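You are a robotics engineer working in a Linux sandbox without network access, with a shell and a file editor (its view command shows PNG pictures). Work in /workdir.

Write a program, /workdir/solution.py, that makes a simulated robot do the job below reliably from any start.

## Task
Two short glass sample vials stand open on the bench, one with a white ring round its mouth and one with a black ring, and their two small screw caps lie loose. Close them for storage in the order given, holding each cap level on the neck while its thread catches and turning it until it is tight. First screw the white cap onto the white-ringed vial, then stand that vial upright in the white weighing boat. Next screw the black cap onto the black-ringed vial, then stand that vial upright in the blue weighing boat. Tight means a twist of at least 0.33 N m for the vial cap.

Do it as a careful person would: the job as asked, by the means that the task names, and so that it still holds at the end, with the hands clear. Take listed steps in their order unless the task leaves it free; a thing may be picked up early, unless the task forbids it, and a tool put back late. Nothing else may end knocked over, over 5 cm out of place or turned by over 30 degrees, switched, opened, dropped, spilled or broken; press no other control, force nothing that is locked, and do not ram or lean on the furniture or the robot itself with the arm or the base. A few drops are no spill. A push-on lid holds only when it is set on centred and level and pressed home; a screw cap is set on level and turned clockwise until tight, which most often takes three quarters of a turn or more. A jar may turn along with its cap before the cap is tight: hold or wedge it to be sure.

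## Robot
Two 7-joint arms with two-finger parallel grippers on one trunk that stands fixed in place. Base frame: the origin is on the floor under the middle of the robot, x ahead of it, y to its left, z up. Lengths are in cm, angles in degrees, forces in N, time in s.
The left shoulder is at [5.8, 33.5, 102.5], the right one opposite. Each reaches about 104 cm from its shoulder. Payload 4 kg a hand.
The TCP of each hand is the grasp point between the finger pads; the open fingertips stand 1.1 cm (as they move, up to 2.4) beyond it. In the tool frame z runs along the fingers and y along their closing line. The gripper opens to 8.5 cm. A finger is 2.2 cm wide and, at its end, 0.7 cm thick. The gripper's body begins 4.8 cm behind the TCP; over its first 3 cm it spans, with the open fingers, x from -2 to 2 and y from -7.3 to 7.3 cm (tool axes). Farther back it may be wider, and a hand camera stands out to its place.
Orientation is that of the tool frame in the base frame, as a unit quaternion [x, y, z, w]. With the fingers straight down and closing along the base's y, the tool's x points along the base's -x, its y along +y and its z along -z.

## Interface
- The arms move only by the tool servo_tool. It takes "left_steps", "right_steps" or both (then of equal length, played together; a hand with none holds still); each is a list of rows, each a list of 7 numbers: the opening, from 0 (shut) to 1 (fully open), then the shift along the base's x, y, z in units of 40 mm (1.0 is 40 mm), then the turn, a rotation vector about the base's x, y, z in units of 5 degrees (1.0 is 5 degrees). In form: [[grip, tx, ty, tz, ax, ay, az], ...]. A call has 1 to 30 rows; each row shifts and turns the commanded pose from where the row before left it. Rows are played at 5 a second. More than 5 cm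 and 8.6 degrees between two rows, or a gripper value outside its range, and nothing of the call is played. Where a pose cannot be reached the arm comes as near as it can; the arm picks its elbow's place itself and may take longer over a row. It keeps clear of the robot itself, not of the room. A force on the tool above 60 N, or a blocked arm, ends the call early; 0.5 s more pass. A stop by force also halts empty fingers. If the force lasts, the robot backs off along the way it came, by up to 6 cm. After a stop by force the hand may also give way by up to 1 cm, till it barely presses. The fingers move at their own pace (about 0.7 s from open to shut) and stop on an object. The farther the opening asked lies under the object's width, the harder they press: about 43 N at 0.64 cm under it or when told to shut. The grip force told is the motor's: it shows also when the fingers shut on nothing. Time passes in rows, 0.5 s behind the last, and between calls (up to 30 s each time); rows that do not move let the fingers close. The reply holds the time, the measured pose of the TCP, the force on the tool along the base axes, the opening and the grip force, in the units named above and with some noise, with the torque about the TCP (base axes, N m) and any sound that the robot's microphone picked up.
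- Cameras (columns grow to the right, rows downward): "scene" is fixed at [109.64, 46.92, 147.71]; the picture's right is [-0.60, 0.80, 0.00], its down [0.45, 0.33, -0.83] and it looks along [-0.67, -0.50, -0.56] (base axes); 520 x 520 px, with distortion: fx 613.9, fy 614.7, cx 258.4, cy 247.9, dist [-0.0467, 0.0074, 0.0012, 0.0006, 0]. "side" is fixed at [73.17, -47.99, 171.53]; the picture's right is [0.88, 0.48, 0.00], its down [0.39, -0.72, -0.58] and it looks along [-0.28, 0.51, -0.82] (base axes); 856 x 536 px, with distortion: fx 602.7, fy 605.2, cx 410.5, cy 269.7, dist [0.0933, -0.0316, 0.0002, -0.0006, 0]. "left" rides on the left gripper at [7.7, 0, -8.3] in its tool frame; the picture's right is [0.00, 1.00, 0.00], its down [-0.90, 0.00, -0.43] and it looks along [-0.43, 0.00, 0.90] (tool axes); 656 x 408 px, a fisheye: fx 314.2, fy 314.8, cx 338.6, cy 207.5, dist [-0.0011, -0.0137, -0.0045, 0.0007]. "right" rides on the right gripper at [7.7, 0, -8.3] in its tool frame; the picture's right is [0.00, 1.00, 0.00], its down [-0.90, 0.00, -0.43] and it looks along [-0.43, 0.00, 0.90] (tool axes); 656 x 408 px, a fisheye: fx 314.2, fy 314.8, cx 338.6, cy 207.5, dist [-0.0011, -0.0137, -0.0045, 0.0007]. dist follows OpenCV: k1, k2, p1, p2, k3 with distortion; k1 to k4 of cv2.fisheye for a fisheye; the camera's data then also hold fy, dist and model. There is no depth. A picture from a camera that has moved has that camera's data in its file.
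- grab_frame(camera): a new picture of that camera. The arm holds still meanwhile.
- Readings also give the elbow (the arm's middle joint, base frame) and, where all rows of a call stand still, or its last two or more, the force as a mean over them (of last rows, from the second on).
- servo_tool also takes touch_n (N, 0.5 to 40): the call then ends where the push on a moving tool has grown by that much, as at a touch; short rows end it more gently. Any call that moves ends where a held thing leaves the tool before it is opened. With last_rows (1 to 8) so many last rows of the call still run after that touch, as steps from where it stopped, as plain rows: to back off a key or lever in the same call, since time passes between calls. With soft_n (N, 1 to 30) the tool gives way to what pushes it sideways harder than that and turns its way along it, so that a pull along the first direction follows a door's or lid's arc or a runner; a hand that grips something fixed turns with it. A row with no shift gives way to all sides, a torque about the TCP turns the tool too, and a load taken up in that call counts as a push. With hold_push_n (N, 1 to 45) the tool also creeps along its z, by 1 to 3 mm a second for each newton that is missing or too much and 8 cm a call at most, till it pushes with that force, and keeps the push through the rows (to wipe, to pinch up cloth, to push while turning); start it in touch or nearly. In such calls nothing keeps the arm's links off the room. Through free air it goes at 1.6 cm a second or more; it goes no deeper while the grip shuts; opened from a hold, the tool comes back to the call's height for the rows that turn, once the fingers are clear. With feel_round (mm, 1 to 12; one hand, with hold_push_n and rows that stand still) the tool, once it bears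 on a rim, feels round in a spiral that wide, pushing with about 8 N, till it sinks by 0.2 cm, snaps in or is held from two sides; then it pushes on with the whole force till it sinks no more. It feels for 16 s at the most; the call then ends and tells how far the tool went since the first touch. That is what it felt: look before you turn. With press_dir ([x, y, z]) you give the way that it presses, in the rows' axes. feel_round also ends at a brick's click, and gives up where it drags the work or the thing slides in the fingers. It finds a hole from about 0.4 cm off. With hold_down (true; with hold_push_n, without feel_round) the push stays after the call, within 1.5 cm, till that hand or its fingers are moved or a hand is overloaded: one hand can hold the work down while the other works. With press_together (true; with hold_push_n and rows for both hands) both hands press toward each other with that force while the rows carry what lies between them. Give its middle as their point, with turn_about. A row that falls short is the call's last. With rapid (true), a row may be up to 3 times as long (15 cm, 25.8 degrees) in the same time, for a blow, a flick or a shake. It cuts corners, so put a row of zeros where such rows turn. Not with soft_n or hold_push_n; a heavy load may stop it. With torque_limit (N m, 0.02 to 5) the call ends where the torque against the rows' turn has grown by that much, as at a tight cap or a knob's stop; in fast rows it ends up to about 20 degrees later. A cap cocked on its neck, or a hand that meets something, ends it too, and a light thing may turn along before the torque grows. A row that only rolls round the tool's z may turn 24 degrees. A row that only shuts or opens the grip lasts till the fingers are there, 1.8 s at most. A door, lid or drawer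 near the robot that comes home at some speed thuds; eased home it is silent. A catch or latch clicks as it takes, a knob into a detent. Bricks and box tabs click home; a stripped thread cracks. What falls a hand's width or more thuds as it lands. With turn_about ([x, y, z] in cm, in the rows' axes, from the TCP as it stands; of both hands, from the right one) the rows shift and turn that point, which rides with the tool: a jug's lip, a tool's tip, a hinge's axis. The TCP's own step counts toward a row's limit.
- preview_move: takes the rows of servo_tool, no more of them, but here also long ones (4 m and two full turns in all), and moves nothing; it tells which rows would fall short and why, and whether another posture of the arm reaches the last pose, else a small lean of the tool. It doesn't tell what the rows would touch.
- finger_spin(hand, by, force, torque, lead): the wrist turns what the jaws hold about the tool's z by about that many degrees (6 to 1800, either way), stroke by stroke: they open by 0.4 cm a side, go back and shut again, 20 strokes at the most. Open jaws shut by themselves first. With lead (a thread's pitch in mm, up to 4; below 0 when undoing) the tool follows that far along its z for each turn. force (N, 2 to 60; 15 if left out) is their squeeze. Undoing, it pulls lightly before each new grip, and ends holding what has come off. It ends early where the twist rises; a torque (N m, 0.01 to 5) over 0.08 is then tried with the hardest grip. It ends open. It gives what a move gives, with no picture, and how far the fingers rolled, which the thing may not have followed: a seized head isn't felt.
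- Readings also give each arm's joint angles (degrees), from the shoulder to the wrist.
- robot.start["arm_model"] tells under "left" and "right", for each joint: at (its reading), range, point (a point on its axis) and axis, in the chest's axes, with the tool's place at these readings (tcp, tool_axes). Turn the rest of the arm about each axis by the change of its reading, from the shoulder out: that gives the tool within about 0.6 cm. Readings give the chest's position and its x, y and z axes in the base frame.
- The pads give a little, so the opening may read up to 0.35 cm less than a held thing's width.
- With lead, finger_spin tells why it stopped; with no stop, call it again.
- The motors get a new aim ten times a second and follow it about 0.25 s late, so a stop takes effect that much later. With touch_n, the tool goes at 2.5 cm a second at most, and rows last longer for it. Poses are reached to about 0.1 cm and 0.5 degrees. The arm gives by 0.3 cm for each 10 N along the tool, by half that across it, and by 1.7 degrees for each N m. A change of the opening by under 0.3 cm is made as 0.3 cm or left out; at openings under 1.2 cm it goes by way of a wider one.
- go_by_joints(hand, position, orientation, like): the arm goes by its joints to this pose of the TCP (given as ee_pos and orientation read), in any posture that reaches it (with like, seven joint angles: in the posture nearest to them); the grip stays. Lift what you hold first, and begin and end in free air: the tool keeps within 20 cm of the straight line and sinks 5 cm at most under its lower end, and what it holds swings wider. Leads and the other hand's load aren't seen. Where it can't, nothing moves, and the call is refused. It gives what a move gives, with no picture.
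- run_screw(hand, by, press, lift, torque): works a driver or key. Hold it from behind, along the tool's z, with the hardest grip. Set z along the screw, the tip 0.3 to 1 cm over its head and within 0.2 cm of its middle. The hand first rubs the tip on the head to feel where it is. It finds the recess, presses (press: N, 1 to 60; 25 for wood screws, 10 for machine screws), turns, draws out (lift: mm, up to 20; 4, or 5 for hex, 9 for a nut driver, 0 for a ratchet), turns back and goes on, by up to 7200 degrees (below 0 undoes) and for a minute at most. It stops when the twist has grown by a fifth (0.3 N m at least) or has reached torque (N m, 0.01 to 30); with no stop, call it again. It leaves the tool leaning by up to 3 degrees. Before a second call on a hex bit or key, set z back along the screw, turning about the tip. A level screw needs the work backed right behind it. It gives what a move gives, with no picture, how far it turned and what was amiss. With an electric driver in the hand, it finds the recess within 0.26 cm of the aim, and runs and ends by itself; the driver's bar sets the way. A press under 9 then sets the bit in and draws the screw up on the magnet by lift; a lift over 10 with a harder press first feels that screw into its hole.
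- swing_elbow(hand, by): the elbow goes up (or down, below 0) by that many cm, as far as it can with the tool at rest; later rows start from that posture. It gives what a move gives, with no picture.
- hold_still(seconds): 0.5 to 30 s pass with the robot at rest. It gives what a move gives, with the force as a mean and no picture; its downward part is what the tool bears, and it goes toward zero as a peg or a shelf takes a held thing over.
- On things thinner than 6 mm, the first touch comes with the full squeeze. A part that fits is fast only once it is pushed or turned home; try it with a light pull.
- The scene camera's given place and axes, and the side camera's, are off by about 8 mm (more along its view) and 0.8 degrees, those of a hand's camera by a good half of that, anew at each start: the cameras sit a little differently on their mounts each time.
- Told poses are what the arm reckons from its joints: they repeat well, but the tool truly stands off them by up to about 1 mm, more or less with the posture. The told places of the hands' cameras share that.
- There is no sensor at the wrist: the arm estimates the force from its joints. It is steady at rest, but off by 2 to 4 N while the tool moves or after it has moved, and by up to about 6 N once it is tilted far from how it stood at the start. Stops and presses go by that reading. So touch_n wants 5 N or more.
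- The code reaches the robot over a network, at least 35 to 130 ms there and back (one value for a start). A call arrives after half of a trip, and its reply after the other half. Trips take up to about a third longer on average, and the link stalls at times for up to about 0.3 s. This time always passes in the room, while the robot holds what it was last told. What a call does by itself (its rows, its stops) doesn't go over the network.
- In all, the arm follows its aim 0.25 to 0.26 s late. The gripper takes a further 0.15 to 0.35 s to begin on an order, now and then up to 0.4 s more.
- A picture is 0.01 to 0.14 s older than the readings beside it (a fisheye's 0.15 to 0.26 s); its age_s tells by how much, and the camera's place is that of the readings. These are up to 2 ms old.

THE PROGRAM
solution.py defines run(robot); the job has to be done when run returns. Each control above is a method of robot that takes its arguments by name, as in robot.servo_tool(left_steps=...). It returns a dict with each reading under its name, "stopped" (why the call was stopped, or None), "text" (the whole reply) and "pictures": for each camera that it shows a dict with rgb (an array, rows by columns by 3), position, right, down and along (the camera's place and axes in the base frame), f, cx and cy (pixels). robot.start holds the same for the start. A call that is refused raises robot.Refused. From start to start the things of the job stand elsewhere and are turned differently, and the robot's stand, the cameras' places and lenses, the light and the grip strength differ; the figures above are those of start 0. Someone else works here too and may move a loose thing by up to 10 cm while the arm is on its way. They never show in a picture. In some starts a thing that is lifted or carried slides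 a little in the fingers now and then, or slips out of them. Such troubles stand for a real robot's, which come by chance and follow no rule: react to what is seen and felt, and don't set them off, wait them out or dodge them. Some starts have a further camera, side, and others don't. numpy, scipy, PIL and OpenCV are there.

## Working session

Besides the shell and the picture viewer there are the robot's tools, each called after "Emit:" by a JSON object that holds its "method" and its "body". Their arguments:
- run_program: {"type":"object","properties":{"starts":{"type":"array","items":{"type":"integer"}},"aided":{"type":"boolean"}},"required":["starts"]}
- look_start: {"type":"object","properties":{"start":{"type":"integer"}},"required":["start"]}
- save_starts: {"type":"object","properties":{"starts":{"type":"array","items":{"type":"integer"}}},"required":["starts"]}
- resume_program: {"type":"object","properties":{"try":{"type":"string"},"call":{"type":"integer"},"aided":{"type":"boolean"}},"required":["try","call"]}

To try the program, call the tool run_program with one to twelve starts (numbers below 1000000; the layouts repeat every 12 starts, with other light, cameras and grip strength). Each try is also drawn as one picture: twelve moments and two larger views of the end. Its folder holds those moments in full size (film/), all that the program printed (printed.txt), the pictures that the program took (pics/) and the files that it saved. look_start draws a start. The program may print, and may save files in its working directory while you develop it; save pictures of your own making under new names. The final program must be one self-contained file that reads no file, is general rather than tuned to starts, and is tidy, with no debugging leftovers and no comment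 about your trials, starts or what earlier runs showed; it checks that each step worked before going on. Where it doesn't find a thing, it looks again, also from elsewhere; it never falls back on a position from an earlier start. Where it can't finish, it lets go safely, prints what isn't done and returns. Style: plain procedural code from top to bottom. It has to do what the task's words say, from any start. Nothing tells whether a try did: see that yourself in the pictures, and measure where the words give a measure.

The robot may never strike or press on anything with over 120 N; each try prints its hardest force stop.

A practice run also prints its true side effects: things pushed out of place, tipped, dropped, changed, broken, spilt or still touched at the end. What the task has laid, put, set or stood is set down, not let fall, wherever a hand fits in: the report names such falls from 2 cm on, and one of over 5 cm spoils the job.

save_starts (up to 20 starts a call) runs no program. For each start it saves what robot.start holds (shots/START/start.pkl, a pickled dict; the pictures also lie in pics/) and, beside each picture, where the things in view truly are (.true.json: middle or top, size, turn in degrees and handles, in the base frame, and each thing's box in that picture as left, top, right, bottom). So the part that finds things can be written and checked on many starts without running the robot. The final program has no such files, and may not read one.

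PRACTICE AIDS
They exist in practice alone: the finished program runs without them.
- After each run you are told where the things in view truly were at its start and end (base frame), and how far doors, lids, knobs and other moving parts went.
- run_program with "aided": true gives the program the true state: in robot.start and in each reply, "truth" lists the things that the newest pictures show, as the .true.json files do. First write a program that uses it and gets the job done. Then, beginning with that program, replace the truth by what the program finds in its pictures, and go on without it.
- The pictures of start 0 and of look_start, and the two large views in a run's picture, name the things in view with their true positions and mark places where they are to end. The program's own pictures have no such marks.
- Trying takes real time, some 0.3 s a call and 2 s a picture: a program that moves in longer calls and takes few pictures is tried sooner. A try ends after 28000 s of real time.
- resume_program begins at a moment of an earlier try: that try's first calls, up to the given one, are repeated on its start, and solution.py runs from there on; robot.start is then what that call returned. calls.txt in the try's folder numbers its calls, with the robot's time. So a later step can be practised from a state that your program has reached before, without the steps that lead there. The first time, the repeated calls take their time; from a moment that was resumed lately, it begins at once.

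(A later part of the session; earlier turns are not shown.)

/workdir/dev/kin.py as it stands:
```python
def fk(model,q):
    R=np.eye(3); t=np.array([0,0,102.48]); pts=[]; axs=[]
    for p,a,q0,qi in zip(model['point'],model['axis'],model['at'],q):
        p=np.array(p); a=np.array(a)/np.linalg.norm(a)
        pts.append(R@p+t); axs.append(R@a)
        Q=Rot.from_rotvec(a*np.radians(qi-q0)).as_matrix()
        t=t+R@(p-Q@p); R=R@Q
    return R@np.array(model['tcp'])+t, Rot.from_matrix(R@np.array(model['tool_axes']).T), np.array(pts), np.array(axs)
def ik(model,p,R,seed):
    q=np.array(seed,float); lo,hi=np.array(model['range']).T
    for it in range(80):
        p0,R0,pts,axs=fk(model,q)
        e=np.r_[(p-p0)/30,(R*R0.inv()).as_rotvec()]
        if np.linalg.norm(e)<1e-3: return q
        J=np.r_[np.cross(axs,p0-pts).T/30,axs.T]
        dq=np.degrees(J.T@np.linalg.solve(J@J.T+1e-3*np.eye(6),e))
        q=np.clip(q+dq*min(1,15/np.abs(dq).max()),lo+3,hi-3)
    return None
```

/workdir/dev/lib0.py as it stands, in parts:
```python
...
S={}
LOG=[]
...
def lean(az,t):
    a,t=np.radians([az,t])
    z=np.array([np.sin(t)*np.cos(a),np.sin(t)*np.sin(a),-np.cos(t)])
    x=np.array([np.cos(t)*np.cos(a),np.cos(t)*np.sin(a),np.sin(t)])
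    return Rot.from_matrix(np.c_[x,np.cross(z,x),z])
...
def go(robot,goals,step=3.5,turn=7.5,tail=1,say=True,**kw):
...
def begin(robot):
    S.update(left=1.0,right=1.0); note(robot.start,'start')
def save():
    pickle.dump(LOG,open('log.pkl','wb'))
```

```bash
cd /workdir; cat > dev/cam.py <<'E'
import numpy as np, cv2, pickle, json
from scipy.spatial.transform import Rotation as Rot
def project(pic,P):
    c=(np.asarray(P,float)-pic['position'])@np.array([pic['right'],pic['down'],pic['along']]).T
    return proj_cam(pic,c)
def proj_cam(pic,c):
    r=np.hypot(c[...,0],c[...,1])+1e-9; th=np.arctan2(r,c[...,2]); k=pic['dist']; t2=th*th
    d=th*(1+t2*(k[0]+t2*(k[1]+t2*(k[2]+t2*k[3]))))/r
    return np.stack([pic['cx']+pic['f']*d*c[...,0],pic['cy']+pic['fy']*d*c[...,1]],-1)
E
cat > t.py <<'E'
exec(open('dev/cam.py').read())
ims=[]
for n in range(0,20):
    s=pickle.load(open(f'shots/{n}/start.pkl','rb'))
    for h in ('left','right'):
        pic=s['pictures'][h]; R=Rot.from_quat(s[h+'_orientation']); p=np.array(s[h+'_ee_pos'])
        print(n,h,s[h+'_width'],R.inv().apply(pic['position']-p).round(3),R.inv().apply(pic['along']).round(4),pic['cx'],pic['cy'])
        if n>3: continue
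        im=cv2.resize(pic['rgb'][230:408,120:560,::-1],None,fx=2,fy=2,interpolation=cv2.INTER_CUBIC)
        for sy in (-1,1):
            C=np.array([(1.1,4.27*sy,1.1),(-1.1,4.27*sy,1.1),(-1.1,4.27*sy,-2.65),(1.1,4.27*sy,-2.65),(1.1,4.27*sy,1.1)])
            P=np.concatenate([np.linspace(a,b,10) for a,b in zip(C,C[1:])])
            for u,v in project(pic,R.apply(P)+p): cv2.circle(im,(int((u-120+.5)*2),int((v-230+.5)*2)),1,(0,0,255),-1)
        ims.append(im)
cv2.imwrite('pics/m1.png',np.vstack([np.hstack(ims[i:i+2]) for i in range(0,8,2)]))
E
python3 t.py
```

```text
0 left 8.53 [ 7.78  0.05 -8.28] [-0.431   0.0014  0.9023] 338.6 207.5
0 right 8.53 [ 7.74 -0.09 -8.39] [-4.318e-01  7.000e-04  9.020e-01] 338.6 207.5
1 left 8.53 [ 7.83 -0.02 -8.25] [-4.305e-01  6.000e-04  9.026e-01] 338.6 207.5
1 right 8.53 [ 7.673 -0.08  -8.405] [-4.295e-01  4.000e-04  9.031e-01] 338.6 207.5
2 left 8.51 [ 7.76  0.03 -8.3 ] [-4.309e-01 -6.000e-04  9.024e-01] 338.6 207.5
2 right 8.51 [ 7.717 -0.065 -8.365] [-0.4318 -0.0011  0.9019] 338.6 207.5
3 left 8.53 [ 7.614 -0.125 -8.245] [-4.299e-01 -1.000e-04  9.030e-01] 338.6 207.5
3 right 8.53 [ 7.613  0.025 -8.355] [-0.4307  0.      0.9026] 338.6 207.5
4 left 8.53 [ 7.83 -0.01 -8.26] [-0.4322  0.0011  0.9017] 338.6 207.5
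4 right 8.53 [ 7.68 -0.1  -8.38] [-0.4318  0.001   0.902 ] 338.6 207.5
5 left 8.53 [ 7.614 -0.056 -8.251] [-0.4299 -0.0014  0.9029] 338.6 207.5
5 right 8.53 [ 7.67   0.057 -8.36 ] [-0.4299 -0.0015  0.9028] 338.6 207.5
6 left 8.53 [ 7.76e+00  4.00e-03 -8.27e+00] [-0.4296 -0.      0.903 ] 338.6 207.5
6 right 8.53 [ 7.69 -0.04 -8.37] [-0.4292 -0.001   0.9032] 338.6 207.5
7 left 8.53 [ 7.653  0.09  -8.305] [-0.4295 -0.0014  0.903 ] 338.6 207.5
7 right 8.53 [ 7.793  0.05  -8.359] [-4.297e-01 -4.000e-04  9.030e-01] 338.6 207.5
8 left 8.51 [ 7.59 -0.08 -8.27] [-0.431   0.      0.9023] 338.6 207.5
8 right 8.51 [ 7.63   0.025 -8.39 ] [-4.314e-01  6.000e-04  9.021e-01] 338.6 207.5
9 left 8.53 [ 7.55 -0.03 -8.25] [-4.284e-01  1.000e-04  9.035e-01] 338.6 207.5
9 right 8.53 [ 7.68  0.07 -8.37] [-4.291e-01  4.000e-04  9.032e-01] 338.6 207.5
10 left 8.52 [ 7.8   0.02 -8.25] [-4.305e-01  5.000e-04  9.026e-01] 338.6 207.5
10 right 8.52 [ 7.683 -0.108 -8.375] [-4.300e-01  8.000e-04  9.028e-01] 338.6 207.5
11 left 8.51 [ 7.66 -0.1  -8.29] [-4.309e-01 -6.000e-04  9.024e-01] 338.6 207.5
11 right 8.51 [ 7.61  0.02 -8.38] [-0.431  -0.0011  0.9023] 338.6 207.5
12 left 8.51 [ 7.703 -0.163 -8.266] [-0.4282 -0.0015  0.9037] 338.6 207.5
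12 right 8.51 [ 7.58 -0.04 -8.39] [-4.293e-01 -7.000e-04  9.031e-01] 338.6 207.5
13 left 8.53 [ 7.593 -0.055 -8.285] [-4.302e-01  9.000e-04  9.028e-01] 338.6 207.5
13 right 8.53 [ 7.61   0.035 -8.37 ] [-0.4301  0.0012  0.9028] 338.6 207.5
14 left 8.53 [ 7.627  0.05  -8.275] [-4.321e-01  5.000e-04  9.018e-01] 338.6 207.5
14 right 8.53 [ 7.71  0.05 -8.37] [-0.4309  0.001   0.9024] 338.6 207.5
15 left 8.51 [ 7.61 -0.12 -8.25] [-4.308e-01 -4.000e-04  9.024e-01] 338.6 207.5
15 right 8.51 [ 7.6   0.03 -8.39] [-4.317e-01 -3.000e-04  9.020e-01] 338.6 207.5
16 left 8.53 [ 7.663 -0.095 -8.265] [-0.4286  0.0011  0.9036] 338.6 207.5
16 right 8.53 [ 7.61  0.02 -8.37] [-4.292e-01  7.000e-04  9.032e-01] 338.6 207.5
17 left 8.51 [ 7.607  0.04  -8.275] [-4.316e-01 -5.000e-04  9.021e-01] 338.6 207.5
17 right 8.51 [ 7.68   0.107 -8.35 ] [-0.4312 -0.0016  0.9022] 338.6 207.5
18 left 8.53 [ 7.6   0.07 -8.27] [-4.297e-01  7.000e-04  9.030e-01] 338.6 207.5
18 right 8.53 [ 7.737  0.069 -8.345] [-0.4307  0.0018  0.9024] 338.6 207.5
19 left 8.52 [ 7.67   0.075 -8.29 ] [-4.294e-01  8.000e-04  9.031e-01] 338.6 207.5
19 right 8.52 [ 7.77e+00  4.00e-03 -8.37e+00] [-4.298e-01  1.000e-04  9.030e-01] 338.6 207.5
```

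View /workdir/pics/m1.png

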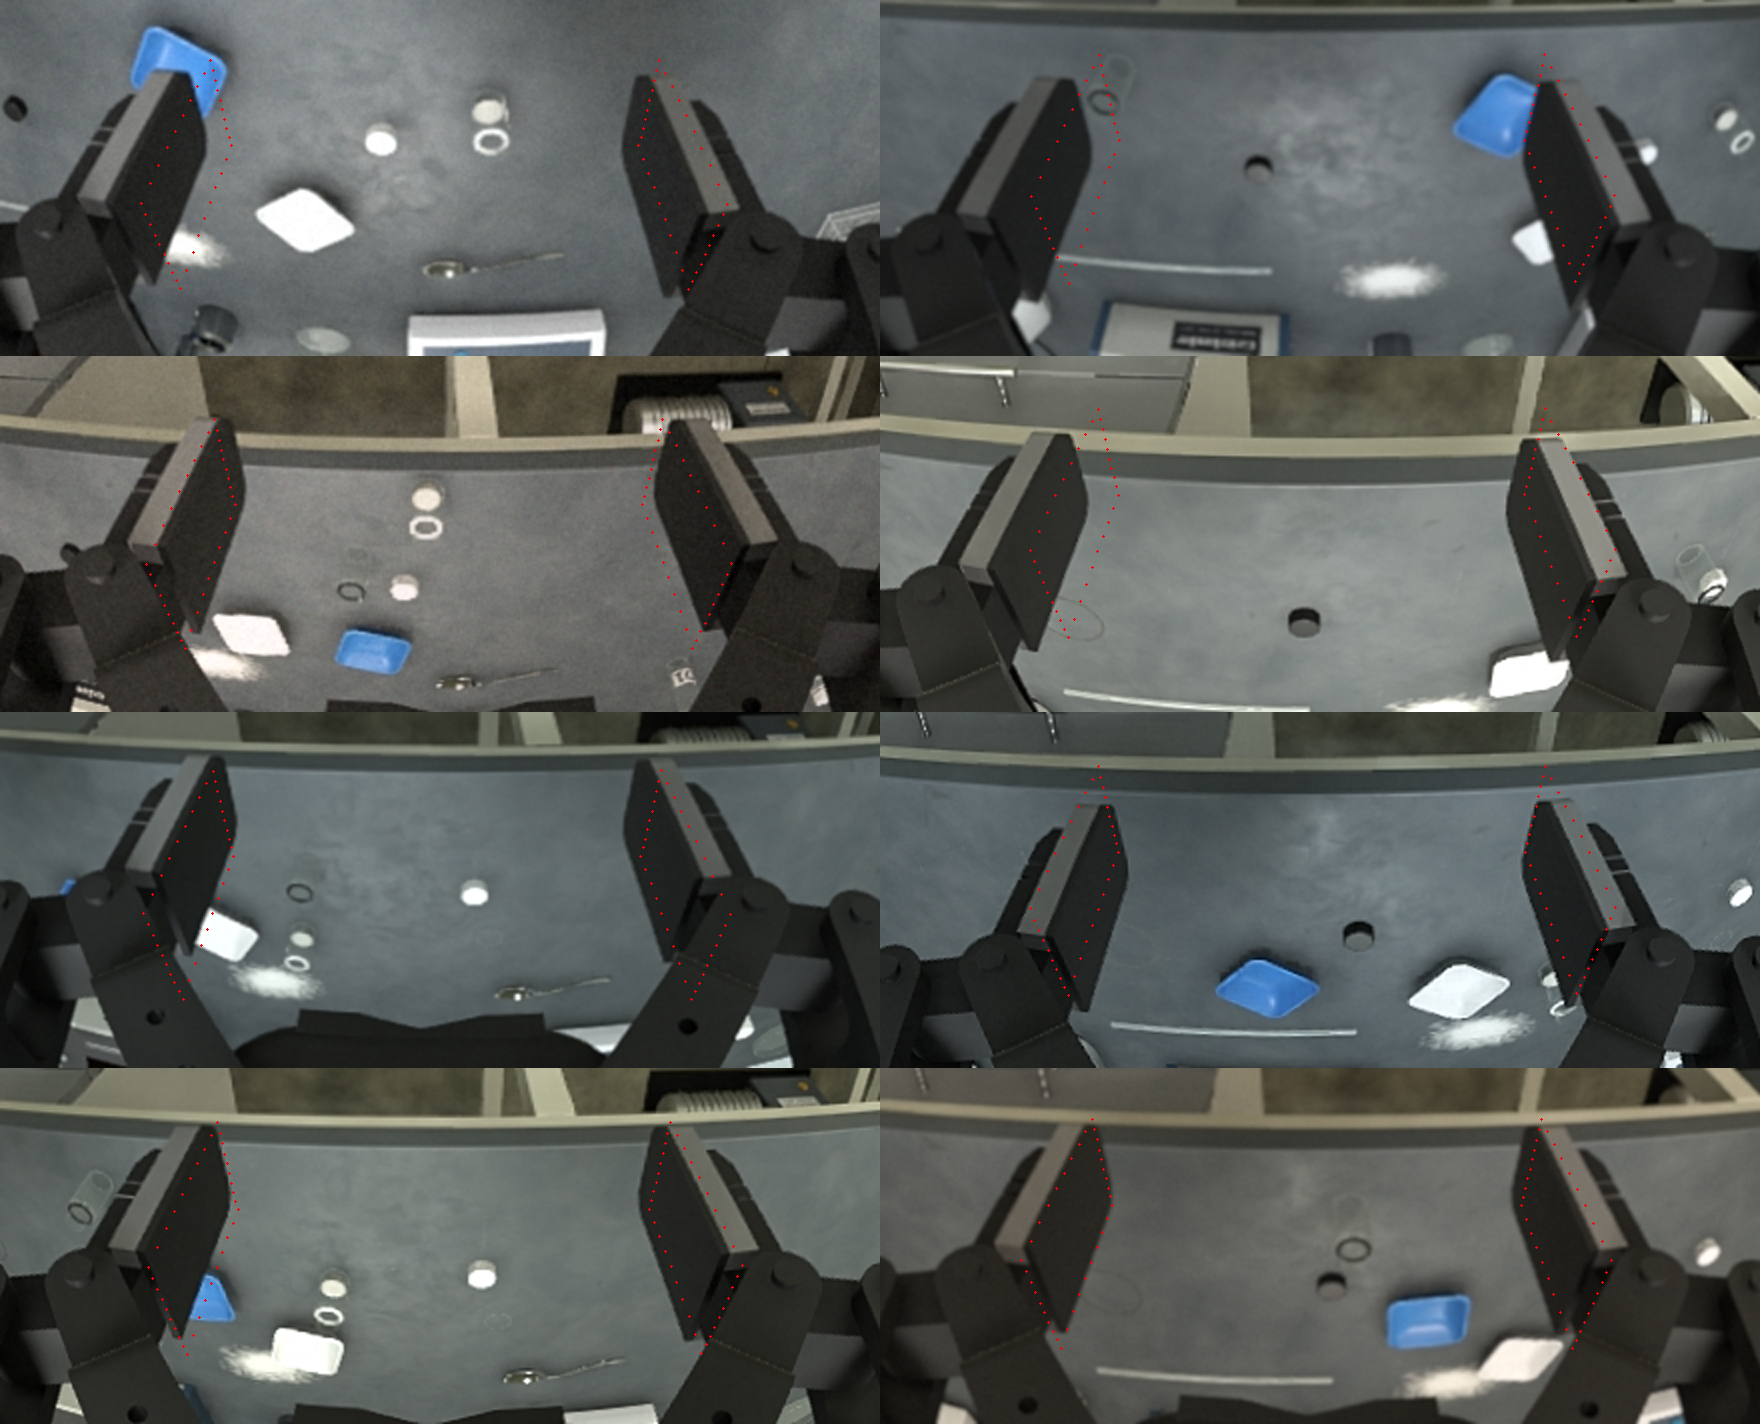

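```bash
cd /workdir; cat > dev/e6.py <<'E'
SH={'left':np.array([6,33,102.5]),'right':np.array([6,-33,102.5])}
def reachpose(h,G,daz=0,tmin=0):
    az=np.degrees(np.arctan2(*(G-SH[h])[1::-1]))
    for t in range(tmin,60,5):
        R=lean(az+(daz if t==0 else 0),t)
        if np.linalg.norm(G-R.apply([0,0,31])-SH[h])<70.5: return R
def run(robot):
    begin(robot)
    rng=np.random.default_rng(int(abs(robot.start['left_ee_pos'][0])*100))
    def sh(h,tag):
        r=robot.grab_frame(camera=h); r=dict(r); r['state']={k:v for k,v in S['r'].items() if k.startswith(('left','right'))}
        LOG.append((tag,r)); return r
    try:
        go(robot,{'left':((45,30,115),lean(270,0),1),'right':((45,-30,115),lean(90,0),1)})
        go(robot,{'left':((64,34,108),lean(0,25),1),'right':((64,-12,108),lean(0,25),1)})
        T=sh('left','survey')['truth']+sh('right','survey')['truth']
        go(robot,{'left':((64,12,108),lean(0,25),1),'right':((64,-34,108),lean(0,25),1)})
        T+=sh('left','survey')['truth']+sh('right','survey')['truth']
        park={'left':((52,36,108),lean(-15,30),1),'right':((52,-36,108),lean(15,30),1)}
        go(robot,park)
        T+=sh('left','park')['truth']+sh('right','park')['truth']
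        seen={}
        for t in T:
            if t['name'] in('vial','vial cap','weighing boat') and t['centre'][2]<90: seen[tuple(t['centre'])]=t
        for h,sg in(('left',1),('right',-1)):
            for c,t in sorted(seen.items(),key=lambda k:k[0][1]):
                if (c[1]>0)!=(sg>0): continue
                G=np.array(c)
                hs={'vial':(101,96),'vial cap':(96,),'weighing boat':(97,)}[t['name']]
                for z in hs:
                    G[2]=z
                    R=reachpose(h,G,rng.uniform(-70,70))
                    go(robot,{h:(G,R,0.5 if t['name']!='weighing boat' else 0.33)})
                    sh(h,t['name']+str(c))
            go(robot,{h:park[h]})
    finally:
        save()
E
cat dev/lib0.py dev/kin.py dev/e6.py > solution.py
```

```text
(no output)
```

Emit:
{"method": "run_program", "body": {"starts": [12,1,2,3,4,5,6,7,8,9,10,11], "aided": true}}

```text
start 12: the program ran to its end; ended at 36 s after 28 calls; force stops 0; side effects: none; picture: runs/007_start12/film.png
truly, at the start (base frame, cm): vial middle [63.5, 26.4, 89.0], turned -28.0 degrees; weighing boat middle [76.6, 10.6, 87.0], turned -144.0 degrees; vial middle [56.7, -28.8, 89.0], turned -7.0 degrees; weighing boat middle [60.3, 2.4, 87.0], turned -30.0 degrees; vial cap middle [67.0, -18.0, 86.6], turned -90.0 degrees; vial cap middle [67.0, 18.0, 86.6], turned -90.0 degrees
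truly, at the end (base frame, cm): vial middle [63.5, 26.4, 89.0], turned -28.0 degrees; weighing boat middle [76.6, 10.6, 87.0], turned -144.0 degrees; vial middle [56.7, -28.8, 89.0], turned -7.0 degrees; weighing boat middle [60.3, 2.4, 87.0], turned -30.0 degrees; vial cap middle [67.0, 18.0, 86.6], turned -90.0 degrees; vial cap middle [67.0, -18.0, 86.6], turned -90.0 degrees; vial cap middle [85.0, 50.0, 95.3], turned -90.0 degrees; stirring rod middle [83.0, -30.0, 86.3], turned -88.0 degrees; teaspoon middle [84.0, 28.0, 86.7], turned -86.0 degrees; tall vial middle [85.0, 50.0, 90.8], turned -90.0 degrees; pellet press power button middle [93.0, -35.5, 95.5], slid to -0.0 (shut 0.0, open 0.2)
truly, parts that move: balance tare button slides from 0 (shut) to 2 (open) mm: -0 at the start, -0 to -0 on the way, -0 at the end; pellet press power button slides from 0 (shut) to 2 (open) mm: -0 at the start, -0 to -0 on the way, -0 at the end; pellet press guard door turns from 0 (shut) to 115 (open) degrees: 0 at the start, 0 to 0 on the way, 0 at the end; pellet press release button slides from 0 (shut) to 2 (open) mm: -0 at the start, -0 to -0 on the way, -0 at the end; pellet press start button slides from 0 (shut) to 2 (open) mm: -0 at the start, -0 to -0 on the way, -0 at the end; mixer cup slides from 0 (shut) to 3 (open) mm: -0 at the start, -0 to -0 on the way, -0 at the end
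], 'right': [52, -36, 108]} t=11.6 stop=None
   l p=[52.01, 36.12, 108.12] q=[0.958, -0.123, 0.257, 0.032] w=8.51 ff=0.1 F=[1.8, 0.0, -0.6] T=[0.19, 0.27, 0.06] J=[19.6, 2.0, 33.9, 106.1, -20.5, 47.2, 39.5]
   r p=[52.06, -35.97, 108.0] q=[0.957, 0.125, 0.259, -0.035] w=8.51 ff=0.1 F=[1.1, 0.6, 0.8] T=[-0.24, 0.42, -0.07] J=[-22.4, 2.9, -9.8, 105.2, -18.4, 46.1, 37.4] []
go {'left': [60.3, 2.4, 97.0]} t=14.7 stop=None
   l p=[60.3, 2.27, 96.99] q=[0.933, -0.36, -0.004, 0.0] w=2.84 ff=0.1 F=[-0.2, -0.5, 1.5] T=[0.27, 0.21, 0.08] J=[37.7, 48.7, 22.9, 47.4, -16.9, 86.9, 21.1] []
go {'left': [76.6, 10.6, 97.0]} t=16.8 stop=None
   l p=[76.62, 10.64, 97.03] q=[0.98, -0.152, 0.13, 0.019] w=2.84 ff=0.1 F=[0.7, 0.1, -0.2] T=[0.22, 0.21, 0.01] J=[24.8, 56.0, 27.8, 34.6, -24.8, 77.6, 8.4] []
go {'left': [67.0, 18.0, 96.0]} t=19.4 stop=None
   l p=[66.99, 18.01, 95.99] q=[0.929, 0.369, 0.004, 0.002] w=4.22 ff=0.1 F=[0.2, 0.3, -1.1] T=[0.08, 0.18, 0.09] J=[27.3, 50.5, 37.2, 49.5, -27.9, 86.4, -43.2] []
go {'left': [63.5, 26.4, 101.0]} t=20.8 stop=None
   l p=[63.47, 26.43, 101.01] q=[0.889, 0.458, -0.001, 0.0] w=4.22 ff=0.1 F=[0.8, -0.2, -0.4] T=[0.15, 0.24, -0.03] J=[24.6, 42.5, 42.1, 57.7, -27.0, 88.3, -44.6] []
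go {'left': [63.5, 26.4, 96.0]} t=23.8 stop=None
   l p=[63.53, 26.42, 96.02] q=[0.974, -0.225, -0.002, 0.0] w=4.22 ff=0.1 F=[0.8, 0.8, 0.2] T=[0.04, 0.3, 0.09] J=[17.6, 41.5, 23.3, 63.6, -15.5, 77.9, 29.7] []
go {'left': [52, 36, 108]} t=25.8 stop=None
   l p=[51.96, 35.97, 107.97] q=[0.957, -0.126, 0.259, 0.032] w=8.51 ff=0.0 F=[1.5, -0.5, -0.2] T=[0.23, 0.24, -0.04] J=[12.1, 1.9, 25.9, 106.5, -20.3, 46.3, 39.4] []
go {'right': [56.7, -28.8, 101.0]} t=27.6 stop=None
   r p=[56.68, -28.82, 101.0] q=[0.984, 0.178, -0.001, 0.002] w=4.32 ff=0.0 F=[-0.4, 1.8, 0.6] T=[-0.5, -0.02, -0.14] J=[-2.6, 29.7, -12.5, 74.3, 6.6, 76.8, 10.7] []
go {'right': [56.7, -28.8, 96.0]} t=30.6 stop=None
   r p=[56.73, -28.87, 96.05] q=[0.874, -0.486, 0.001, -0.001] w=4.32 ff=0.1 F=[-0.5, 1.9, 0.4] T=[-0.36, -0.04, 0.21] J=[8.3, 30.8, 6.2, 81.0, -3.4, 68.3, -59.9] []
go {'right': [67.0, -18.0, 96.0]} t=33.5 stop=None
   r p=[66.94, -17.95, 96.03] q=[0.981, 0.192, 0.0, 0.0] w=4.32 ff=0.1 F=[-1.7, 1.5, 0.4] T=[-0.51, -0.28, 0.0] J=[9.7, 49.2, -11.2, 47.3, 8.5, 84.2, 4.3] []
go {'right': [52, -36, 108]} t=36.0 stop=None
   r p=[51.95, -36.01, 108.03] q=[0.957, 0.127, 0.26, -0.034] w=8.48 ff=0.1 F=[1.7, 1.9, 0.9] T=[-0.43, 0.7, -0.12] J=[-26.1, 2.9, -13.5, 105.4, -18.2, 45.9, 37.6] []

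start 1: the program ran to its end; ended at 35 s after 28 calls; force stops 0; side effects: none; picture: runs/007_start1/film.png
truly, at the start (base frame, cm): vial middle [64.8, 25.2, 89.0], turned -164.0 degrees; weighing boat middle [85.1, 6.7, 87.0], turned 97.0 degrees; vial middle [73.0, 18.7, 89.0], turned 123.0 degrees; weighing boat middle [86.8, 19.4, 87.0], turned 163.0 degrees; vial cap middle [77.0, -13.0, 86.6], turned -90.0 degrees
truly, at the end (base frame, cm): vial middle [64.8, 25.2, 89.0], turned -164.0 degrees; weighing boat middle [85.1, 6.7, 87.0], turned 97.0 degrees; vial middle [73.0, 18.7, 89.0], turned 123.0 degrees; weighing boat middle [86.8, 19.4, 87.0], turned 163.0 degrees; vial cap middle [77.0, 23.0, 86.6], turned -90.0 degrees; vial cap middle [77.0, -13.0, 86.6], turned -90.0 degrees
truly, parts that move: balance tare button slides from 0 (shut) to 2 (open) mm: -0 at the start, -0 to -0 on the way, -0 at the end; pellet press power button slides from 0 (shut) to 2 (open) mm: -0 at the start, -0 to -0 on the way, -0 at the end; mixer cup slides from 0 (shut) to 3 (open) mm: -0 at the start, -0 to -0 on the way, -0 at the end; pellet press release button slides from 0 (shut) to 2 (open) mm: -0 at the start, -0 to -0 on the way, -0 at the end; balance right door slides from 0 (shut) to 150 (open) mm: 0 at the start, 0 to 0 on the way, 0 at the end; pellet press start button slides from 0 (shut) to 2 (open) mm: -0 at the start, -0 to -0 on the way, -0 at the end
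, 108]} t=12.0 stop=None
   l p=[51.98, 35.99, 108.03] q=[0.957, -0.124, 0.259, 0.032] w=8.53 ff=0.1 F=[0.9, -1.1, -2.4] T=[0.13, -0.23, 0.05] J=[-62.5, 6.1, -54.1, 104.4, -10.0, 44.7, 30.1]
   r p=[51.95, -36.01, 108.01] q=[0.958, 0.126, 0.256, -0.034] w=8.53 ff=0.1 F=[0.6, -0.4, -0.7] T=[0.1, 0.09, 0.05] J=[-13.0, 2.6, 0.1, 105.3, -18.9, 46.7, 37.9] []
go {'left': [85.1, 6.7, 97.0]} t=15.9 stop=None
   l p=[85.09, 6.73, 96.93] q=[0.942, -0.155, 0.293, 0.048] w=2.84 ff=0.1 F=[0.9, 1.0, -1.2] T=[-0.21, -0.12, -0.16] J=[10.2, 57.7, -26.4, 41.3, 28.6, 50.3, -11.3] []
go {'left': [73.0, 18.7, 101.0]} t=17.8 stop=None
   l p=[73.02, 18.71, 101.03] q=[0.99, -0.107, 0.088, 0.01] w=4.24 ff=0.1 F=[-1.5, 0.9, -0.4] T=[-0.07, -0.12, -0.04] J=[3.6, 51.2, -28.6, 38.3, 23.5, 83.8, -8.6] []
go {'left': [73.0, 18.7, 96.0]} t=19.2 stop=None
   l p=[73.0, 18.68, 95.94] q=[0.994, -0.102, 0.043, 0.003] w=4.24 ff=0.0 F=[0.0, -0.9, -1.7] T=[0.24, -0.09, 0.09] J=[5.2, 57.2, -27.1, 34.0, 23.3, 87.0, -8.2] []
go {'left': [86.8, 19.4, 97.0]} t=20.9 stop=None
   l p=[86.85, 19.35, 97.0] q=[0.963, -0.081, 0.256, 0.023] w=2.84 ff=0.2 F=[0.2, 0.5, -2.5] T=[-0.13, -0.29, -0.01] J=[2.2, 59.1, -27.7, 35.6, 28.2, 59.1, -9.6] []
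go {'left': [77.0, 23.0, 96.0]} t=22.7 stop=None
   l p=[76.95, 23.03, 96.09] q=[0.988, -0.07, 0.135, 0.01] w=4.24 ff=0.0 F=[-0.9, 0.1, -1.3] T=[0.06, -0.2, 0.02] J=[-1.5, 52.5, -27.6, 46.1, 24.5, 69.9, -10.5] []
go {'left': [64.8, 25.2, 101.0]} t=24.3 stop=None
   l p=[64.85, 25.2, 100.95] q=[0.996, -0.092, -0.001, -0.002] w=4.24 ff=0.0 F=[-1.1, 0.9, -0.7] T=[-0.07, -0.23, 0.03] J=[-4.5, 45.0, -30.9, 50.9, 21.4, 88.7, -8.4] []
go {'left': [64.8, 25.2, 96.0]} t=26.4 stop=None
   l p=[64.7, 25.17, 95.96] q=[0.971, 0.239, 0.0, 0.002] w=4.24 ff=0.0 F=[1.2, -0.6, -0.5] T=[0.1, 0.12, -0.01] J=[-2.3, 44.4, -21.8, 59.1, 15.2, 78.9, -44.3] []
go {'left': [52, 36, 108]} t=28.9 stop=None
   l p=[52.11, 36.07, 108.04] q=[0.958, -0.125, 0.257, 0.031] w=8.53 ff=0.1 F=[2.2, 0.6, -1.6] T=[-0.08, 0.01, -0.08] J=[-67.0, 7.6, -60.2, 103.9, -6.7, 44.6, 27.2] []
go {'right': [77.0, -13.0, 96.0]} t=31.9 stop=None
   r p=[77.05, -13.02, 96.04] q=[0.982, 0.135, 0.13, -0.017] w=4.24 ff=0.1 F=[-0.7, -0.3, -0.9] T=[0.08, -0.05, 0.09] J=[16.0, 54.7, 1.1, 36.9, -0.8, 73.4, 0.4] []
go {'right': [52, -36, 108]} t=35.0 stop=None
   r p=[51.92, -35.98, 108.05] q=[0.957, 0.128, 0.259, -0.035] w=8.53 ff=0.1 F=[-0.9, -1.6, -0.2] T=[0.38, 0.09, 0.01] J=[-15.0, 2.5, -1.9, 105.6, -19.3, 46.4, 38.6] []

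start 2: the program ran to its end; ended at 35 s after 28 calls; force stops 0; side effects: none; picture: runs/007_start2/film.png
truly, at the start (base frame, cm): vial middle [79.4, 0.1, 89.0], turned 163.0 degrees; weighing boat middle [79.3, -9.0, 87.0], turned -34.0 degrees; vial middle [68.5, 2.0, 89.0], turned 127.0 degrees; weighing boat middle [77.9, -25.6, 87.0], turned 142.0 degrees; vial cap middle [72.0, -18.0, 86.6], turned -90.0 degrees
truly, at the end (base frame, cm): vial middle [79.4, 0.1, 89.0], turned 163.0 degrees; weighing boat middle [79.3, -9.0, 87.0], turned -34.0 degrees; vial middle [68.5, 2.0, 89.0], turned 127.0 degrees; weighing boat middle [77.9, -25.6, 87.0], turned 142.0 degrees; vial cap middle [72.0, -18.0, 86.6], turned -90.0 degrees; vial cap middle [72.0, 18.0, 86.6], turned -90.0 degrees; stirring rod middle [88.0, -30.0, 86.3], turned -88.0 degrees; teaspoon middle [89.0, 28.0, 86.7], turned -86.0 degrees; tall vial middle [90.0, 50.0, 90.8], turned -90.0 degrees
truly, parts that move: balance tare button slides from 0 (shut) to 2 (open) mm: -0 at the start, -0 to -0 on the way, -0 at the end; pellet press power button slides from 0 (shut) to 2 (open) mm: -0 at the start, -0 to -0 on the way, -0 at the end; pellet press release button slides from 0 (shut) to 2 (open) mm: -0 at the start, -0 to -0 on the way, -0 at the end; mixer cup slides from 0 (shut) to 3 (open) mm: -0 at the start, -0 to -0 on the way, -0 at the end; pellet press start button slides from 0 (shut) to 2 (open) mm: -0 at the start, -0 to -0 on the way, -0 at the end; balance right door slides from 0 (shut) to 150 (open) mm: 0 at the start, 0 to 0 on the way, 0 at the end
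ight': [52, -36, 108]} t=11.8 stop=None
   l p=[51.99, 36.05, 108.06] q=[0.957, -0.128, 0.259, 0.037] w=8.51 ff=0.2 F=[1.3, -1.3, 1.0] T=[0.47, 0.19, 0.18] J=[19.3, 2.1, 34.3, 106.4, -21.9, 47.3, 41.3]
   r p=[52.08, -35.93, 108.04] q=[0.957, 0.125, 0.259, -0.035] w=8.51 ff=0.0 F=[0.0, -0.4, 0.8] T=[0.01, -0.02, -0.11] J=[-41.8, 3.9, -30.5, 104.7, -15.9, 45.6, 35.2] []
go {'left': [79.4, 0.1, 101.0]} t=15.5 stop=None
   l p=[79.42, 0.09, 100.98] q=[0.946, -0.2, 0.248, 0.053] w=4.25 ff=0.2 F=[2.1, 0.0, -0.5] T=[0.13, 0.16, -0.11] J=[32.1, 54.3, 28.7, 36.5, -27.7, 63.5, 9.4] []
go {'left': [79.4, 0.1, 96.0]} t=16.8 stop=None
   l p=[79.37, 0.14, 96.05] q=[0.944, -0.201, 0.258, 0.053] w=4.25 ff=0.1 F=[2.0, -0.4, -2.1] T=[0.15, 0.02, -0.1] J=[33.5, 54.2, 27.1, 46.7, -28.1, 52.9, 12.5] []
go {'left': [68.5, 2.0, 101.0]} t=18.4 stop=None
   l p=[68.47, 1.94, 101.03] q=[0.964, -0.229, 0.128, 0.032] w=4.25 ff=0.1 F=[0.3, -0.2, -1.2] T=[0.14, -0.16, -0.02] J=[36.8, 47.3, 29.7, 46.1, -24.4, 75.9, 11.2] []
go {'left': [68.5, 2.0, 96.0]} t=19.7 stop=None
   l p=[68.6, 1.98, 95.93] q=[0.97, -0.227, 0.082, 0.018] w=4.25 ff=0.0 F=[1.5, -1.5, -2.3] T=[0.26, 0.04, 0.23] J=[35.4, 53.3, 28.8, 41.8, -24.2, 79.2, 9.7] []
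go {'left': [72.0, 18.0, 96.0]} t=21.5 stop=None
   l p=[72.03, 18.0, 96.05] q=[0.993, -0.109, 0.045, 0.007] w=4.25 ff=0.1 F=[0.4, -1.4, -0.8] T=[0.18, -0.01, 0.1] J=[22.2, 53.9, 31.6, 40.2, -26.2, 85.2, 10.1] []
go {'left': [52, 36, 108]} t=24.4 stop=None
   l p=[51.9, 35.97, 107.99] q=[0.958, -0.127, 0.254, 0.03] w=8.51 ff=0.0 F=[0.0, -1.4, 0.0] T=[0.37, -0.15, 0.02] J=[20.4, 1.9, 34.5, 106.4, -20.2, 47.1, 39.5] []
go {'right': [77.9, -25.6, 97.0]} t=27.7 stop=None
   r p=[77.84, -25.57, 96.93] q=[0.99, 0.054, 0.129, -0.006] w=2.84 ff=0.1 F=[-1.2, -0.2, 0.4] T=[0.02, -0.17, 0.04] J=[0.6, 52.6, -16.6, 41.3, 14.6, 72.6, -5.4] []
go {'right': [72.0, -18.0, 96.0]} t=29.2 stop=None
   r p=[71.95, -18.03, 96.1] q=[0.993, 0.112, 0.043, -0.004] w=4.25 ff=0.1 F=[0.2, 1.1, 0.0] T=[0.0, 0.02, 0.0] J=[7.7, 53.9, -17.0, 38.6, 14.3, 83.9, -5.5] []
go {'right': [79.3, -9.0, 97.0]} t=30.9 stop=None
   r p=[79.33, -8.98, 96.97] q=[0.964, 0.151, 0.214, -0.035] w=2.84 ff=0.1 F=[-0.7, -0.7, -0.7] T=[0.1, -0.08, 0.01] J=[12.2, 52.5, -17.0, 45.2, 16.6, 58.9, -7.5] []
go {'right': [52, -36, 108]} t=34.9 stop=None
   r p=[52.02, -36.05, 107.93] q=[0.958, 0.126, 0.256, -0.034] w=8.51 ff=0.1 F=[-1.1, 0.2, 0.9] T=[0.09, -0.06, -0.06] J=[-40.4, 4.0, -29.2, 104.6, -15.5, 45.8, 35.0] []

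start 3: the program ran to its end; ended at 33 s after 28 calls; force stops 0; side effects: none; picture: runs/007_start3/film.png
truly, at the start (base frame, cm): vial middle [73.5, -0.5, 89.0], turned 101.0 degrees; weighing boat middle [83.7, -4.4, 87.0], turned 164.0 degrees; vial middle [63.3, -21.7, 89.0], turned -59.0 degrees; weighing boat middle [76.0, -14.6, 87.0], turned -176.0 degrees; vial cap middle [72.0, -23.0, 86.6], turned -90.0 degrees
truly, at the end (base frame, cm): vial middle [73.5, -0.5, 89.0], turned 101.0 degrees; weighing boat middle [83.7, -4.4, 87.0], turned 164.0 degrees; vial middle [63.3, -21.7, 89.0], turned -59.0 degrees; weighing boat middle [76.0, -14.6, 87.0], turned -176.0 degrees; vial cap middle [72.0, -23.0, 86.6], turned -90.0 degrees; vial cap middle [72.0, 13.0, 86.6], turned -90.0 degrees; stirring rod middle [88.0, -35.0, 86.3], turned -88.0 degrees; tall vial middle [90.0, 45.0, 90.8], turned -90.0 degrees
truly, parts that move: balance tare button slides from 0 (shut) to 2 (open) mm: -0 at the start, -0 to -0 on the way, -0 at the end; pellet press power button slides from 0 (shut) to 2 (open) mm: -0 at the start, -0 to -0 on the way, -0 at the end; pellet press release button slides from 0 (shut) to 2 (open) mm: -0 at the start, -0 to -0 on the way, -0 at the end; pellet press start button slides from 0 (shut) to 2 (open) mm: -0 at the start, -0 to -0 on the way, -0 at the end; mixer cup slides from 0 (shut) to 3 (open) mm: -0 at the start, -0 to -0 on the way, -0 at the end; balance right door slides from 0 (shut) to 150 (open) mm: 0 at the start, 0 to 0 on the way, 0 at the end; pellet press guard door turns from 0 (shut) to 115 (open) degrees: 0 at the start, 0 to 0 on the way, 0 at the end
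} t=11.6 stop=None
   l p=[52.03, 35.98, 108.01] q=[0.958, -0.127, 0.256, 0.035] w=8.53 ff=0.0 F=[-2.6, 1.4, 1.5] T=[-0.13, -0.18, 0.04] J=[14.9, 2.2, 29.4, 106.0, -21.1, 47.3, 40.3]
   r p=[52.1, -35.94, 108.0] q=[0.958, 0.124, 0.257, -0.036] w=8.53 ff=0.1 F=[1.8, 0.8, 0.0] T=[-0.15, 0.18, 0.13] J=[-52.7, 5.2, -42.8, 104.2, -13.0, 45.5, 32.6] []
go {'left': [72.0, 13.0, 96.0]} t=14.6 stop=None
   l p=[72.07, 12.97, 96.0] q=[0.986, -0.145, 0.086, 0.011] w=4.28 ff=0.0 F=[-0.8, 2.2, 1.9] T=[-0.31, -0.15, 0.02] J=[25.6, 51.0, 25.0, 45.8, -20.5, 76.3, 9.0] []
go {'left': [52, 36, 108]} t=17.4 stop=None
   l p=[51.92, 36.03, 108.0] q=[0.957, -0.127, 0.257, 0.036] w=8.53 ff=0.1 F=[-2.2, 1.9, 0.8] T=[-0.24, -0.5, 0.18] J=[14.7, 2.1, 29.3, 106.2, -21.4, 47.3, 40.6] []
go {'right': [72.0, -23.0, 96.0]} t=19.9 stop=None
   r p=[71.93, -23.03, 95.99] q=[0.996, 0.076, 0.044, -0.002] w=4.24 ff=0.2 F=[-1.5, 0.4, 0.6] T=[-0.1, -0.2, -0.03] J=[1.0, 52.6, -23.2, 42.8, 19.0, 82.0, -7.9] []
go {'right': [63.3, -21.7, 101.0]} t=21.9 stop=None
   r p=[63.27, -21.73, 101.04] q=[0.957, -0.29, 0.001, -0.001] w=4.24 ff=0.0 F=[-0.5, 0.0, 0.4] T=[0.11, -0.11, -0.14] J=[4.3, 40.9, -15.4, 54.8, 9.9, 85.2, -50.5] []
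go {'right': [63.3, -21.7, 96.0]} t=23.5 stop=None
   r p=[63.33, -21.71, 96.01] q=[0.996, -0.09, -0.002, 0.0] w=4.24 ff=0.0 F=[-1.7, -1.0, 2.4] T=[0.08, -0.29, 0.08] J=[1.1, 43.4, -21.7, 60.8, 14.9, 78.4, -30.6] []
go {'right': [76.0, -14.6, 97.0]} t=25.3 stop=None
   r p=[76.0, -14.56, 97.0] q=[0.983, 0.129, 0.131, -0.018] w=2.84 ff=0.1 F=[-2.3, -0.1, 0.4] T=[0.0, -0.36, 0.05] J=[7.0, 53.5, -24.4, 41.2, 21.4, 73.0, -8.3] []
go {'right': [83.7, -4.4, 97.0]} t=27.2 stop=None
   r p=[83.72, -4.43, 97.04] q=[0.939, 0.166, 0.296, -0.052] w=2.84 ff=0.0 F=[-1.1, 1.0, -0.4] T=[-0.25, -0.19, 0.22] J=[12.7, 55.8, -22.7, 44.5, 25.3, 47.9, -11.2] []
go {'right': [73.5, -0.5, 101.0]} t=28.8 stop=None
   r p=[73.46, -0.49, 101.0] q=[0.96, 0.219, 0.17, -0.039] w=4.24 ff=0.1 F=[0.0, -0.4, 0.2] T=[-0.05, -0.03, 0.21] J=[18.4, 53.5, -26.6, 35.6, 23.9, 73.8, -8.1] []
go {'right': [73.5, -0.5, 96.0]} t=30.0 stop=None
   r p=[73.53, -0.57, 95.96] q=[0.96, 0.219, 0.17, -0.039] w=4.24 ff=0.1 F=[-0.5, 0.3, 0.5] T=[-0.23, -0.12, 0.1] J=[17.2, 54.0, -25.8, 44.0, 24.1, 65.4, -10.0] []
go {'right': [52, -36, 108]} t=33.4 stop=None
   r p=[51.93, -35.96, 108.13] q=[0.958, 0.127, 0.256, -0.032] w=8.53 ff=0.0 F=[-0.6, 0.7, -0.9] T=[-0.32, -0.31, 0.11] J=[-47.8, 4.3, -37.4, 104.3, -13.8, 45.9, 33.5] []

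start 4: the program ran to its end; ended at 36 s after 28 calls; force stops 0; side effects: none; picture: runs/007_start4/film.png
truly, at the start (base frame, cm): vial middle [83.8, -2.0, 89.0], turned -50.0 degrees; weighing boat middle [62.8, 21.5, 87.0], turned 25.0 degrees; vial middle [61.0, 10.7, 89.0], turned 64.0 degrees; weighing boat middle [74.8, 3.9, 87.0], turned -66.0 degrees
truly, at the end (base frame, cm): vial middle [83.8, -2.0, 89.0], turned -50.0 degrees; weighing boat middle [62.8, 21.5, 87.0], turned 25.0 degrees; vial middle [61.0, 10.7, 89.0], turned 64.0 degrees; weighing boat middle [74.8, 3.9, 87.0], turned -66.0 degrees; vial cap middle [72.0, 18.0, 86.6], turned -90.0 degrees; vial cap middle [72.0, -18.0, 86.6], turned -90.0 degrees; vial cap middle [90.0, 50.0, 95.3], turned -90.0 degrees; stirring rod middle [88.0, -30.0, 86.3], turned -88.0 degrees; teaspoon middle [89.0, 28.0, 86.7], turned -86.0 degrees; tall vial middle [90.0, 50.0, 90.8], turned -90.0 degrees
truly, parts that move: balance tare button slides from 0 (shut) to 2 (open) mm: -0 at the start, -0 to -0 on the way, -0 at the end; pellet press power button slides from 0 (shut) to 2 (open) mm: -0 at the start, -0 to -0 on the way, -0 at the end; pellet press release button slides from 0 (shut) to 2 (open) mm: -0 at the start, -0 to -0 on the way, -0 at the end; mixer cup slides from 0 (shut) to 3 (open) mm: -0 at the start, -0 to -0 on the way, -0 at the end; pellet press start button slides from 0 (shut) to 2 (open) mm: -0 at the start, -0 to -0 on the way, -0 at the end; pellet press guard door turns from 0 (shut) to 115 (open) degrees: 0 at the start, 0 to 0 on the way, 0 at the end; balance right door slides from 0 (shut) to 150 (open) mm: 0 at the start, 0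 to 0 on the way, 0 at the end; pellet press ram slides from 0 (shut) to 10 (open) mm: -0 at the start, -0 to -0 on the way, -0 at the end
 'right': [52, -36, 108]} t=11.8 stop=None
   l p=[51.92, 36.08, 108.02] q=[0.958, -0.125, 0.257, 0.037] w=8.53 ff=0.2 F=[-2.0, 0.7, 1.1] T=[-0.08, -0.13, -0.19] J=[18.6, 2.0, 33.6, 106.3, -21.7, 47.5, 40.9]
   r p=[51.98, -36.01, 108.05] q=[0.958, 0.124, 0.258, -0.033] w=8.53 ff=0.0 F=[1.0, 0.7, 3.0] T=[0.0, 0.29, 0.13] J=[-7.7, 2.4, 5.5, 105.6, -19.1, 46.5, 37.9] []
go {'left': [74.8, 3.9, 97.0]} t=15.3 stop=None
   l p=[74.9, 3.87, 96.98] q=[0.965, -0.195, 0.171, 0.032] w=2.76 ff=0.0 F=[-1.8, -0.6, 0.6] T=[0.04, -0.18, 0.06] J=[32.2, 52.4, 27.8, 44.1, -25.0, 67.4, 10.4] []
go {'left': [61.0, 10.7, 101.0]} t=17.1 stop=None
   l p=[60.96, 10.74, 100.99] q=[0.988, -0.156, 0.0, -0.001] w=4.28 ff=0.0 F=[-1.2, 0.5, -0.9] T=[-0.01, -0.09, 0.07] J=[34.6, 43.0, 30.6, 52.9, -20.3, 88.4, 7.4] []
go {'left': [61.0, 10.7, 96.0]} t=19.6 stop=None
   l p=[60.94, 10.58, 96.01] q=[0.784, -0.621, -0.003, 0.0] w=4.28 ff=0.0 F=[-3.0, -0.2, 0.9] T=[0.12, -0.3, 0.04] J=[30.0, 43.3, 17.6, 59.0, -12.0, 79.6, 62.0] []
go {'left': [72.0, 18.0, 96.0]} t=22.2 stop=None
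   l p=[72.02, 18.0, 95.96] q=[0.993, -0.109, 0.042, 0.004] w=4.28 ff=0.0 F=[-2.5, 0.7, 0.7] T=[-0.21, -0.31, -0.06] J=[21.2, 54.0, 28.2, 39.3, -23.1, 85.4, 8.9] []
go {'left': [62.8, 21.5, 97.0]} t=23.9 stop=None
   l p=[62.86, 21.51, 97.03] q=[0.996, 0.085, 0.003, 0.001] w=2.76 ff=0.0 F=[1.0, -1.1, -1.1] T=[0.26, 0.22, -0.06] J=[27.9, 42.6, 35.5, 63.2, -23.6, 80.6, -5.9] []
go {'left': [52, 36, 108]} t=26.2 stop=None
   l p=[52.03, 36.02, 108.09] q=[0.958, -0.126, 0.255, 0.032] w=8.48 ff=0.0 F=[-1.9, -1.7, 0.7] T=[0.25, -0.16, -0.09] J=[20.7, 2.1, 35.1, 106.0, -20.6, 47.4, 39.8] []
go {'right': [72.0, -18.0, 96.0]} t=29.0 stop=None
   r p=[72.01, -18.06, 95.96] q=[0.993, 0.111, 0.044, -0.006] w=4.28 ff=0.0 F=[-0.4, -1.2, 0.9] T=[0.28, 0.0, 0.03] J=[14.6, 52.7, 6.6, 39.4, -5.6, 83.0, 2.4] []
go {'right': [83.8, -2.0, 101.0]} t=31.0 stop=None
   r p=[83.67, -2.0, 101.05] q=[0.937, 0.178, 0.294, -0.056] w=4.28 ff=0.2 F=[0.8, -0.5, 0.6] T=[-0.06, -0.01, 0.18] J=[23.1, 55.1, 5.1, 35.1, -5.1, 55.1, 1.6] []
go {'right': [83.8, -2.0, 96.0]} t=32.3 stop=None
   r p=[83.88, -1.99, 96.02] q=[0.936, 0.181, 0.295, -0.058] w=4.28 ff=0.0 F=[2.0, 0.0, 1.7] T=[-0.15, 0.35, 0.1] J=[22.9, 56.1, 4.3, 42.1, -5.2, 46.9, 2.7] []
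go {'right': [52, -36, 108]} t=36.1 stop=None
   r p=[51.94, -36.04, 108.02] q=[0.958, 0.127, 0.257, -0.032] w=8.53 ff=0.1 F=[1.1, 0.1, 1.1] T=[-0.21, 0.24, 0.1] J=[-12.1, 2.5, 0.9, 105.5, -18.8, 46.4, 38.0] []

start 5: the program ran to its end; ended at 35 s after 28 calls; force stops 0; side effects: none; picture: runs/007_start5/film.png
truly, at the start (base frame, cm): vial middle [63.9, 8.0, 89.0], turned 126.0 degrees; weighing boat middle [57.0, 9.7, 87.0], turned -94.0 degrees; vial middle [56.0, -2.4, 89.0], turned 121.0 degrees; weighing boat middle [69.0, -6.0, 87.0], turned 116.0 degrees; vial cap middle [67.0, 18.0, 86.6], turned -90.0 degrees; vial cap middle [67.0, -18.0, 86.6], turned -90.0 degrees
truly, at the end (base frame, cm): vial middle [63.9, 8.0, 89.0], turned 126.0 degrees; weighing boat middle [57.0, 9.7, 87.0], turned -94.0 degrees; vial middle [56.0, -2.4, 89.0], turned 121.0 degrees; weighing boat middle [69.0, -6.0, 87.0], turned 116.0 degrees; vial cap middle [67.0, 18.0, 86.6], turned -90.0 degrees; vial cap middle [67.0, -18.0, 86.6], turned -90.0 degrees; stirring rod middle [83.0, -30.0, 86.3], turned -88.0 degrees; teaspoon middle [84.0, 28.0, 86.7], turned -86.0 degrees; tall vial middle [85.0, 50.0, 90.8], turned -90.0 degrees; pellet press power button middle [93.0, -35.5, 95.5], slid to -0.0 (shut 0.0, open 0.2); pellet press release button middle [95.7, -35.5, 97.6], slid to -0.0 (shut 0.0, open 0.2)
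truly, parts that move: pellet press power button slides from 0 (shut) to 2 (open) mm: -0 at the start, -0 to -0 on the way, -0 at the end; pellet press guard door turns from 0 (shut) to 115 (open) degrees: 0 at the start, 0 to 0 on the way, 0 at the end; pellet press release button slides from 0 (shut) to 2 (open) mm: -0 at the start, -0 to -0 on the way, -0 at the end; pellet press start button slides from 0 (shut) to 2 (open) mm: -0 at the start, -0 to -0 on the way, -0 at the end; balance tare button slides from 0 (shut) to 2 (open) mm: -0 at the start, -0 to -0 on the way, -0 at the end; mixer cup slides from 0 (shut) to 3 (open) mm: -0 at the start, -0 to -0 on the way, -0 at the end
ht': [52, -36, 108]} t=11.7 stop=None
   l p=[51.96, 36.06, 108.01] q=[0.958, -0.127, 0.256, 0.034] w=8.53 ff=0.1 F=[1.4, -0.3, 0.2] T=[0.24, 0.35, -0.04] J=[-59.8, 6.0, -50.9, 104.0, -10.8, 45.4, 31.1]
   r p=[51.99, -36.03, 107.96] q=[0.958, 0.124, 0.256, -0.034] w=8.53 ff=0.1 F=[0.3, -1.9, 1.0] T=[0.41, 0.22, 0.14] J=[-32.4, 3.5, -20.6, 104.8, -16.7, 46.1, 35.8] []
go {'left': [63.9, 8.0, 101.0]} t=14.7 stop=None
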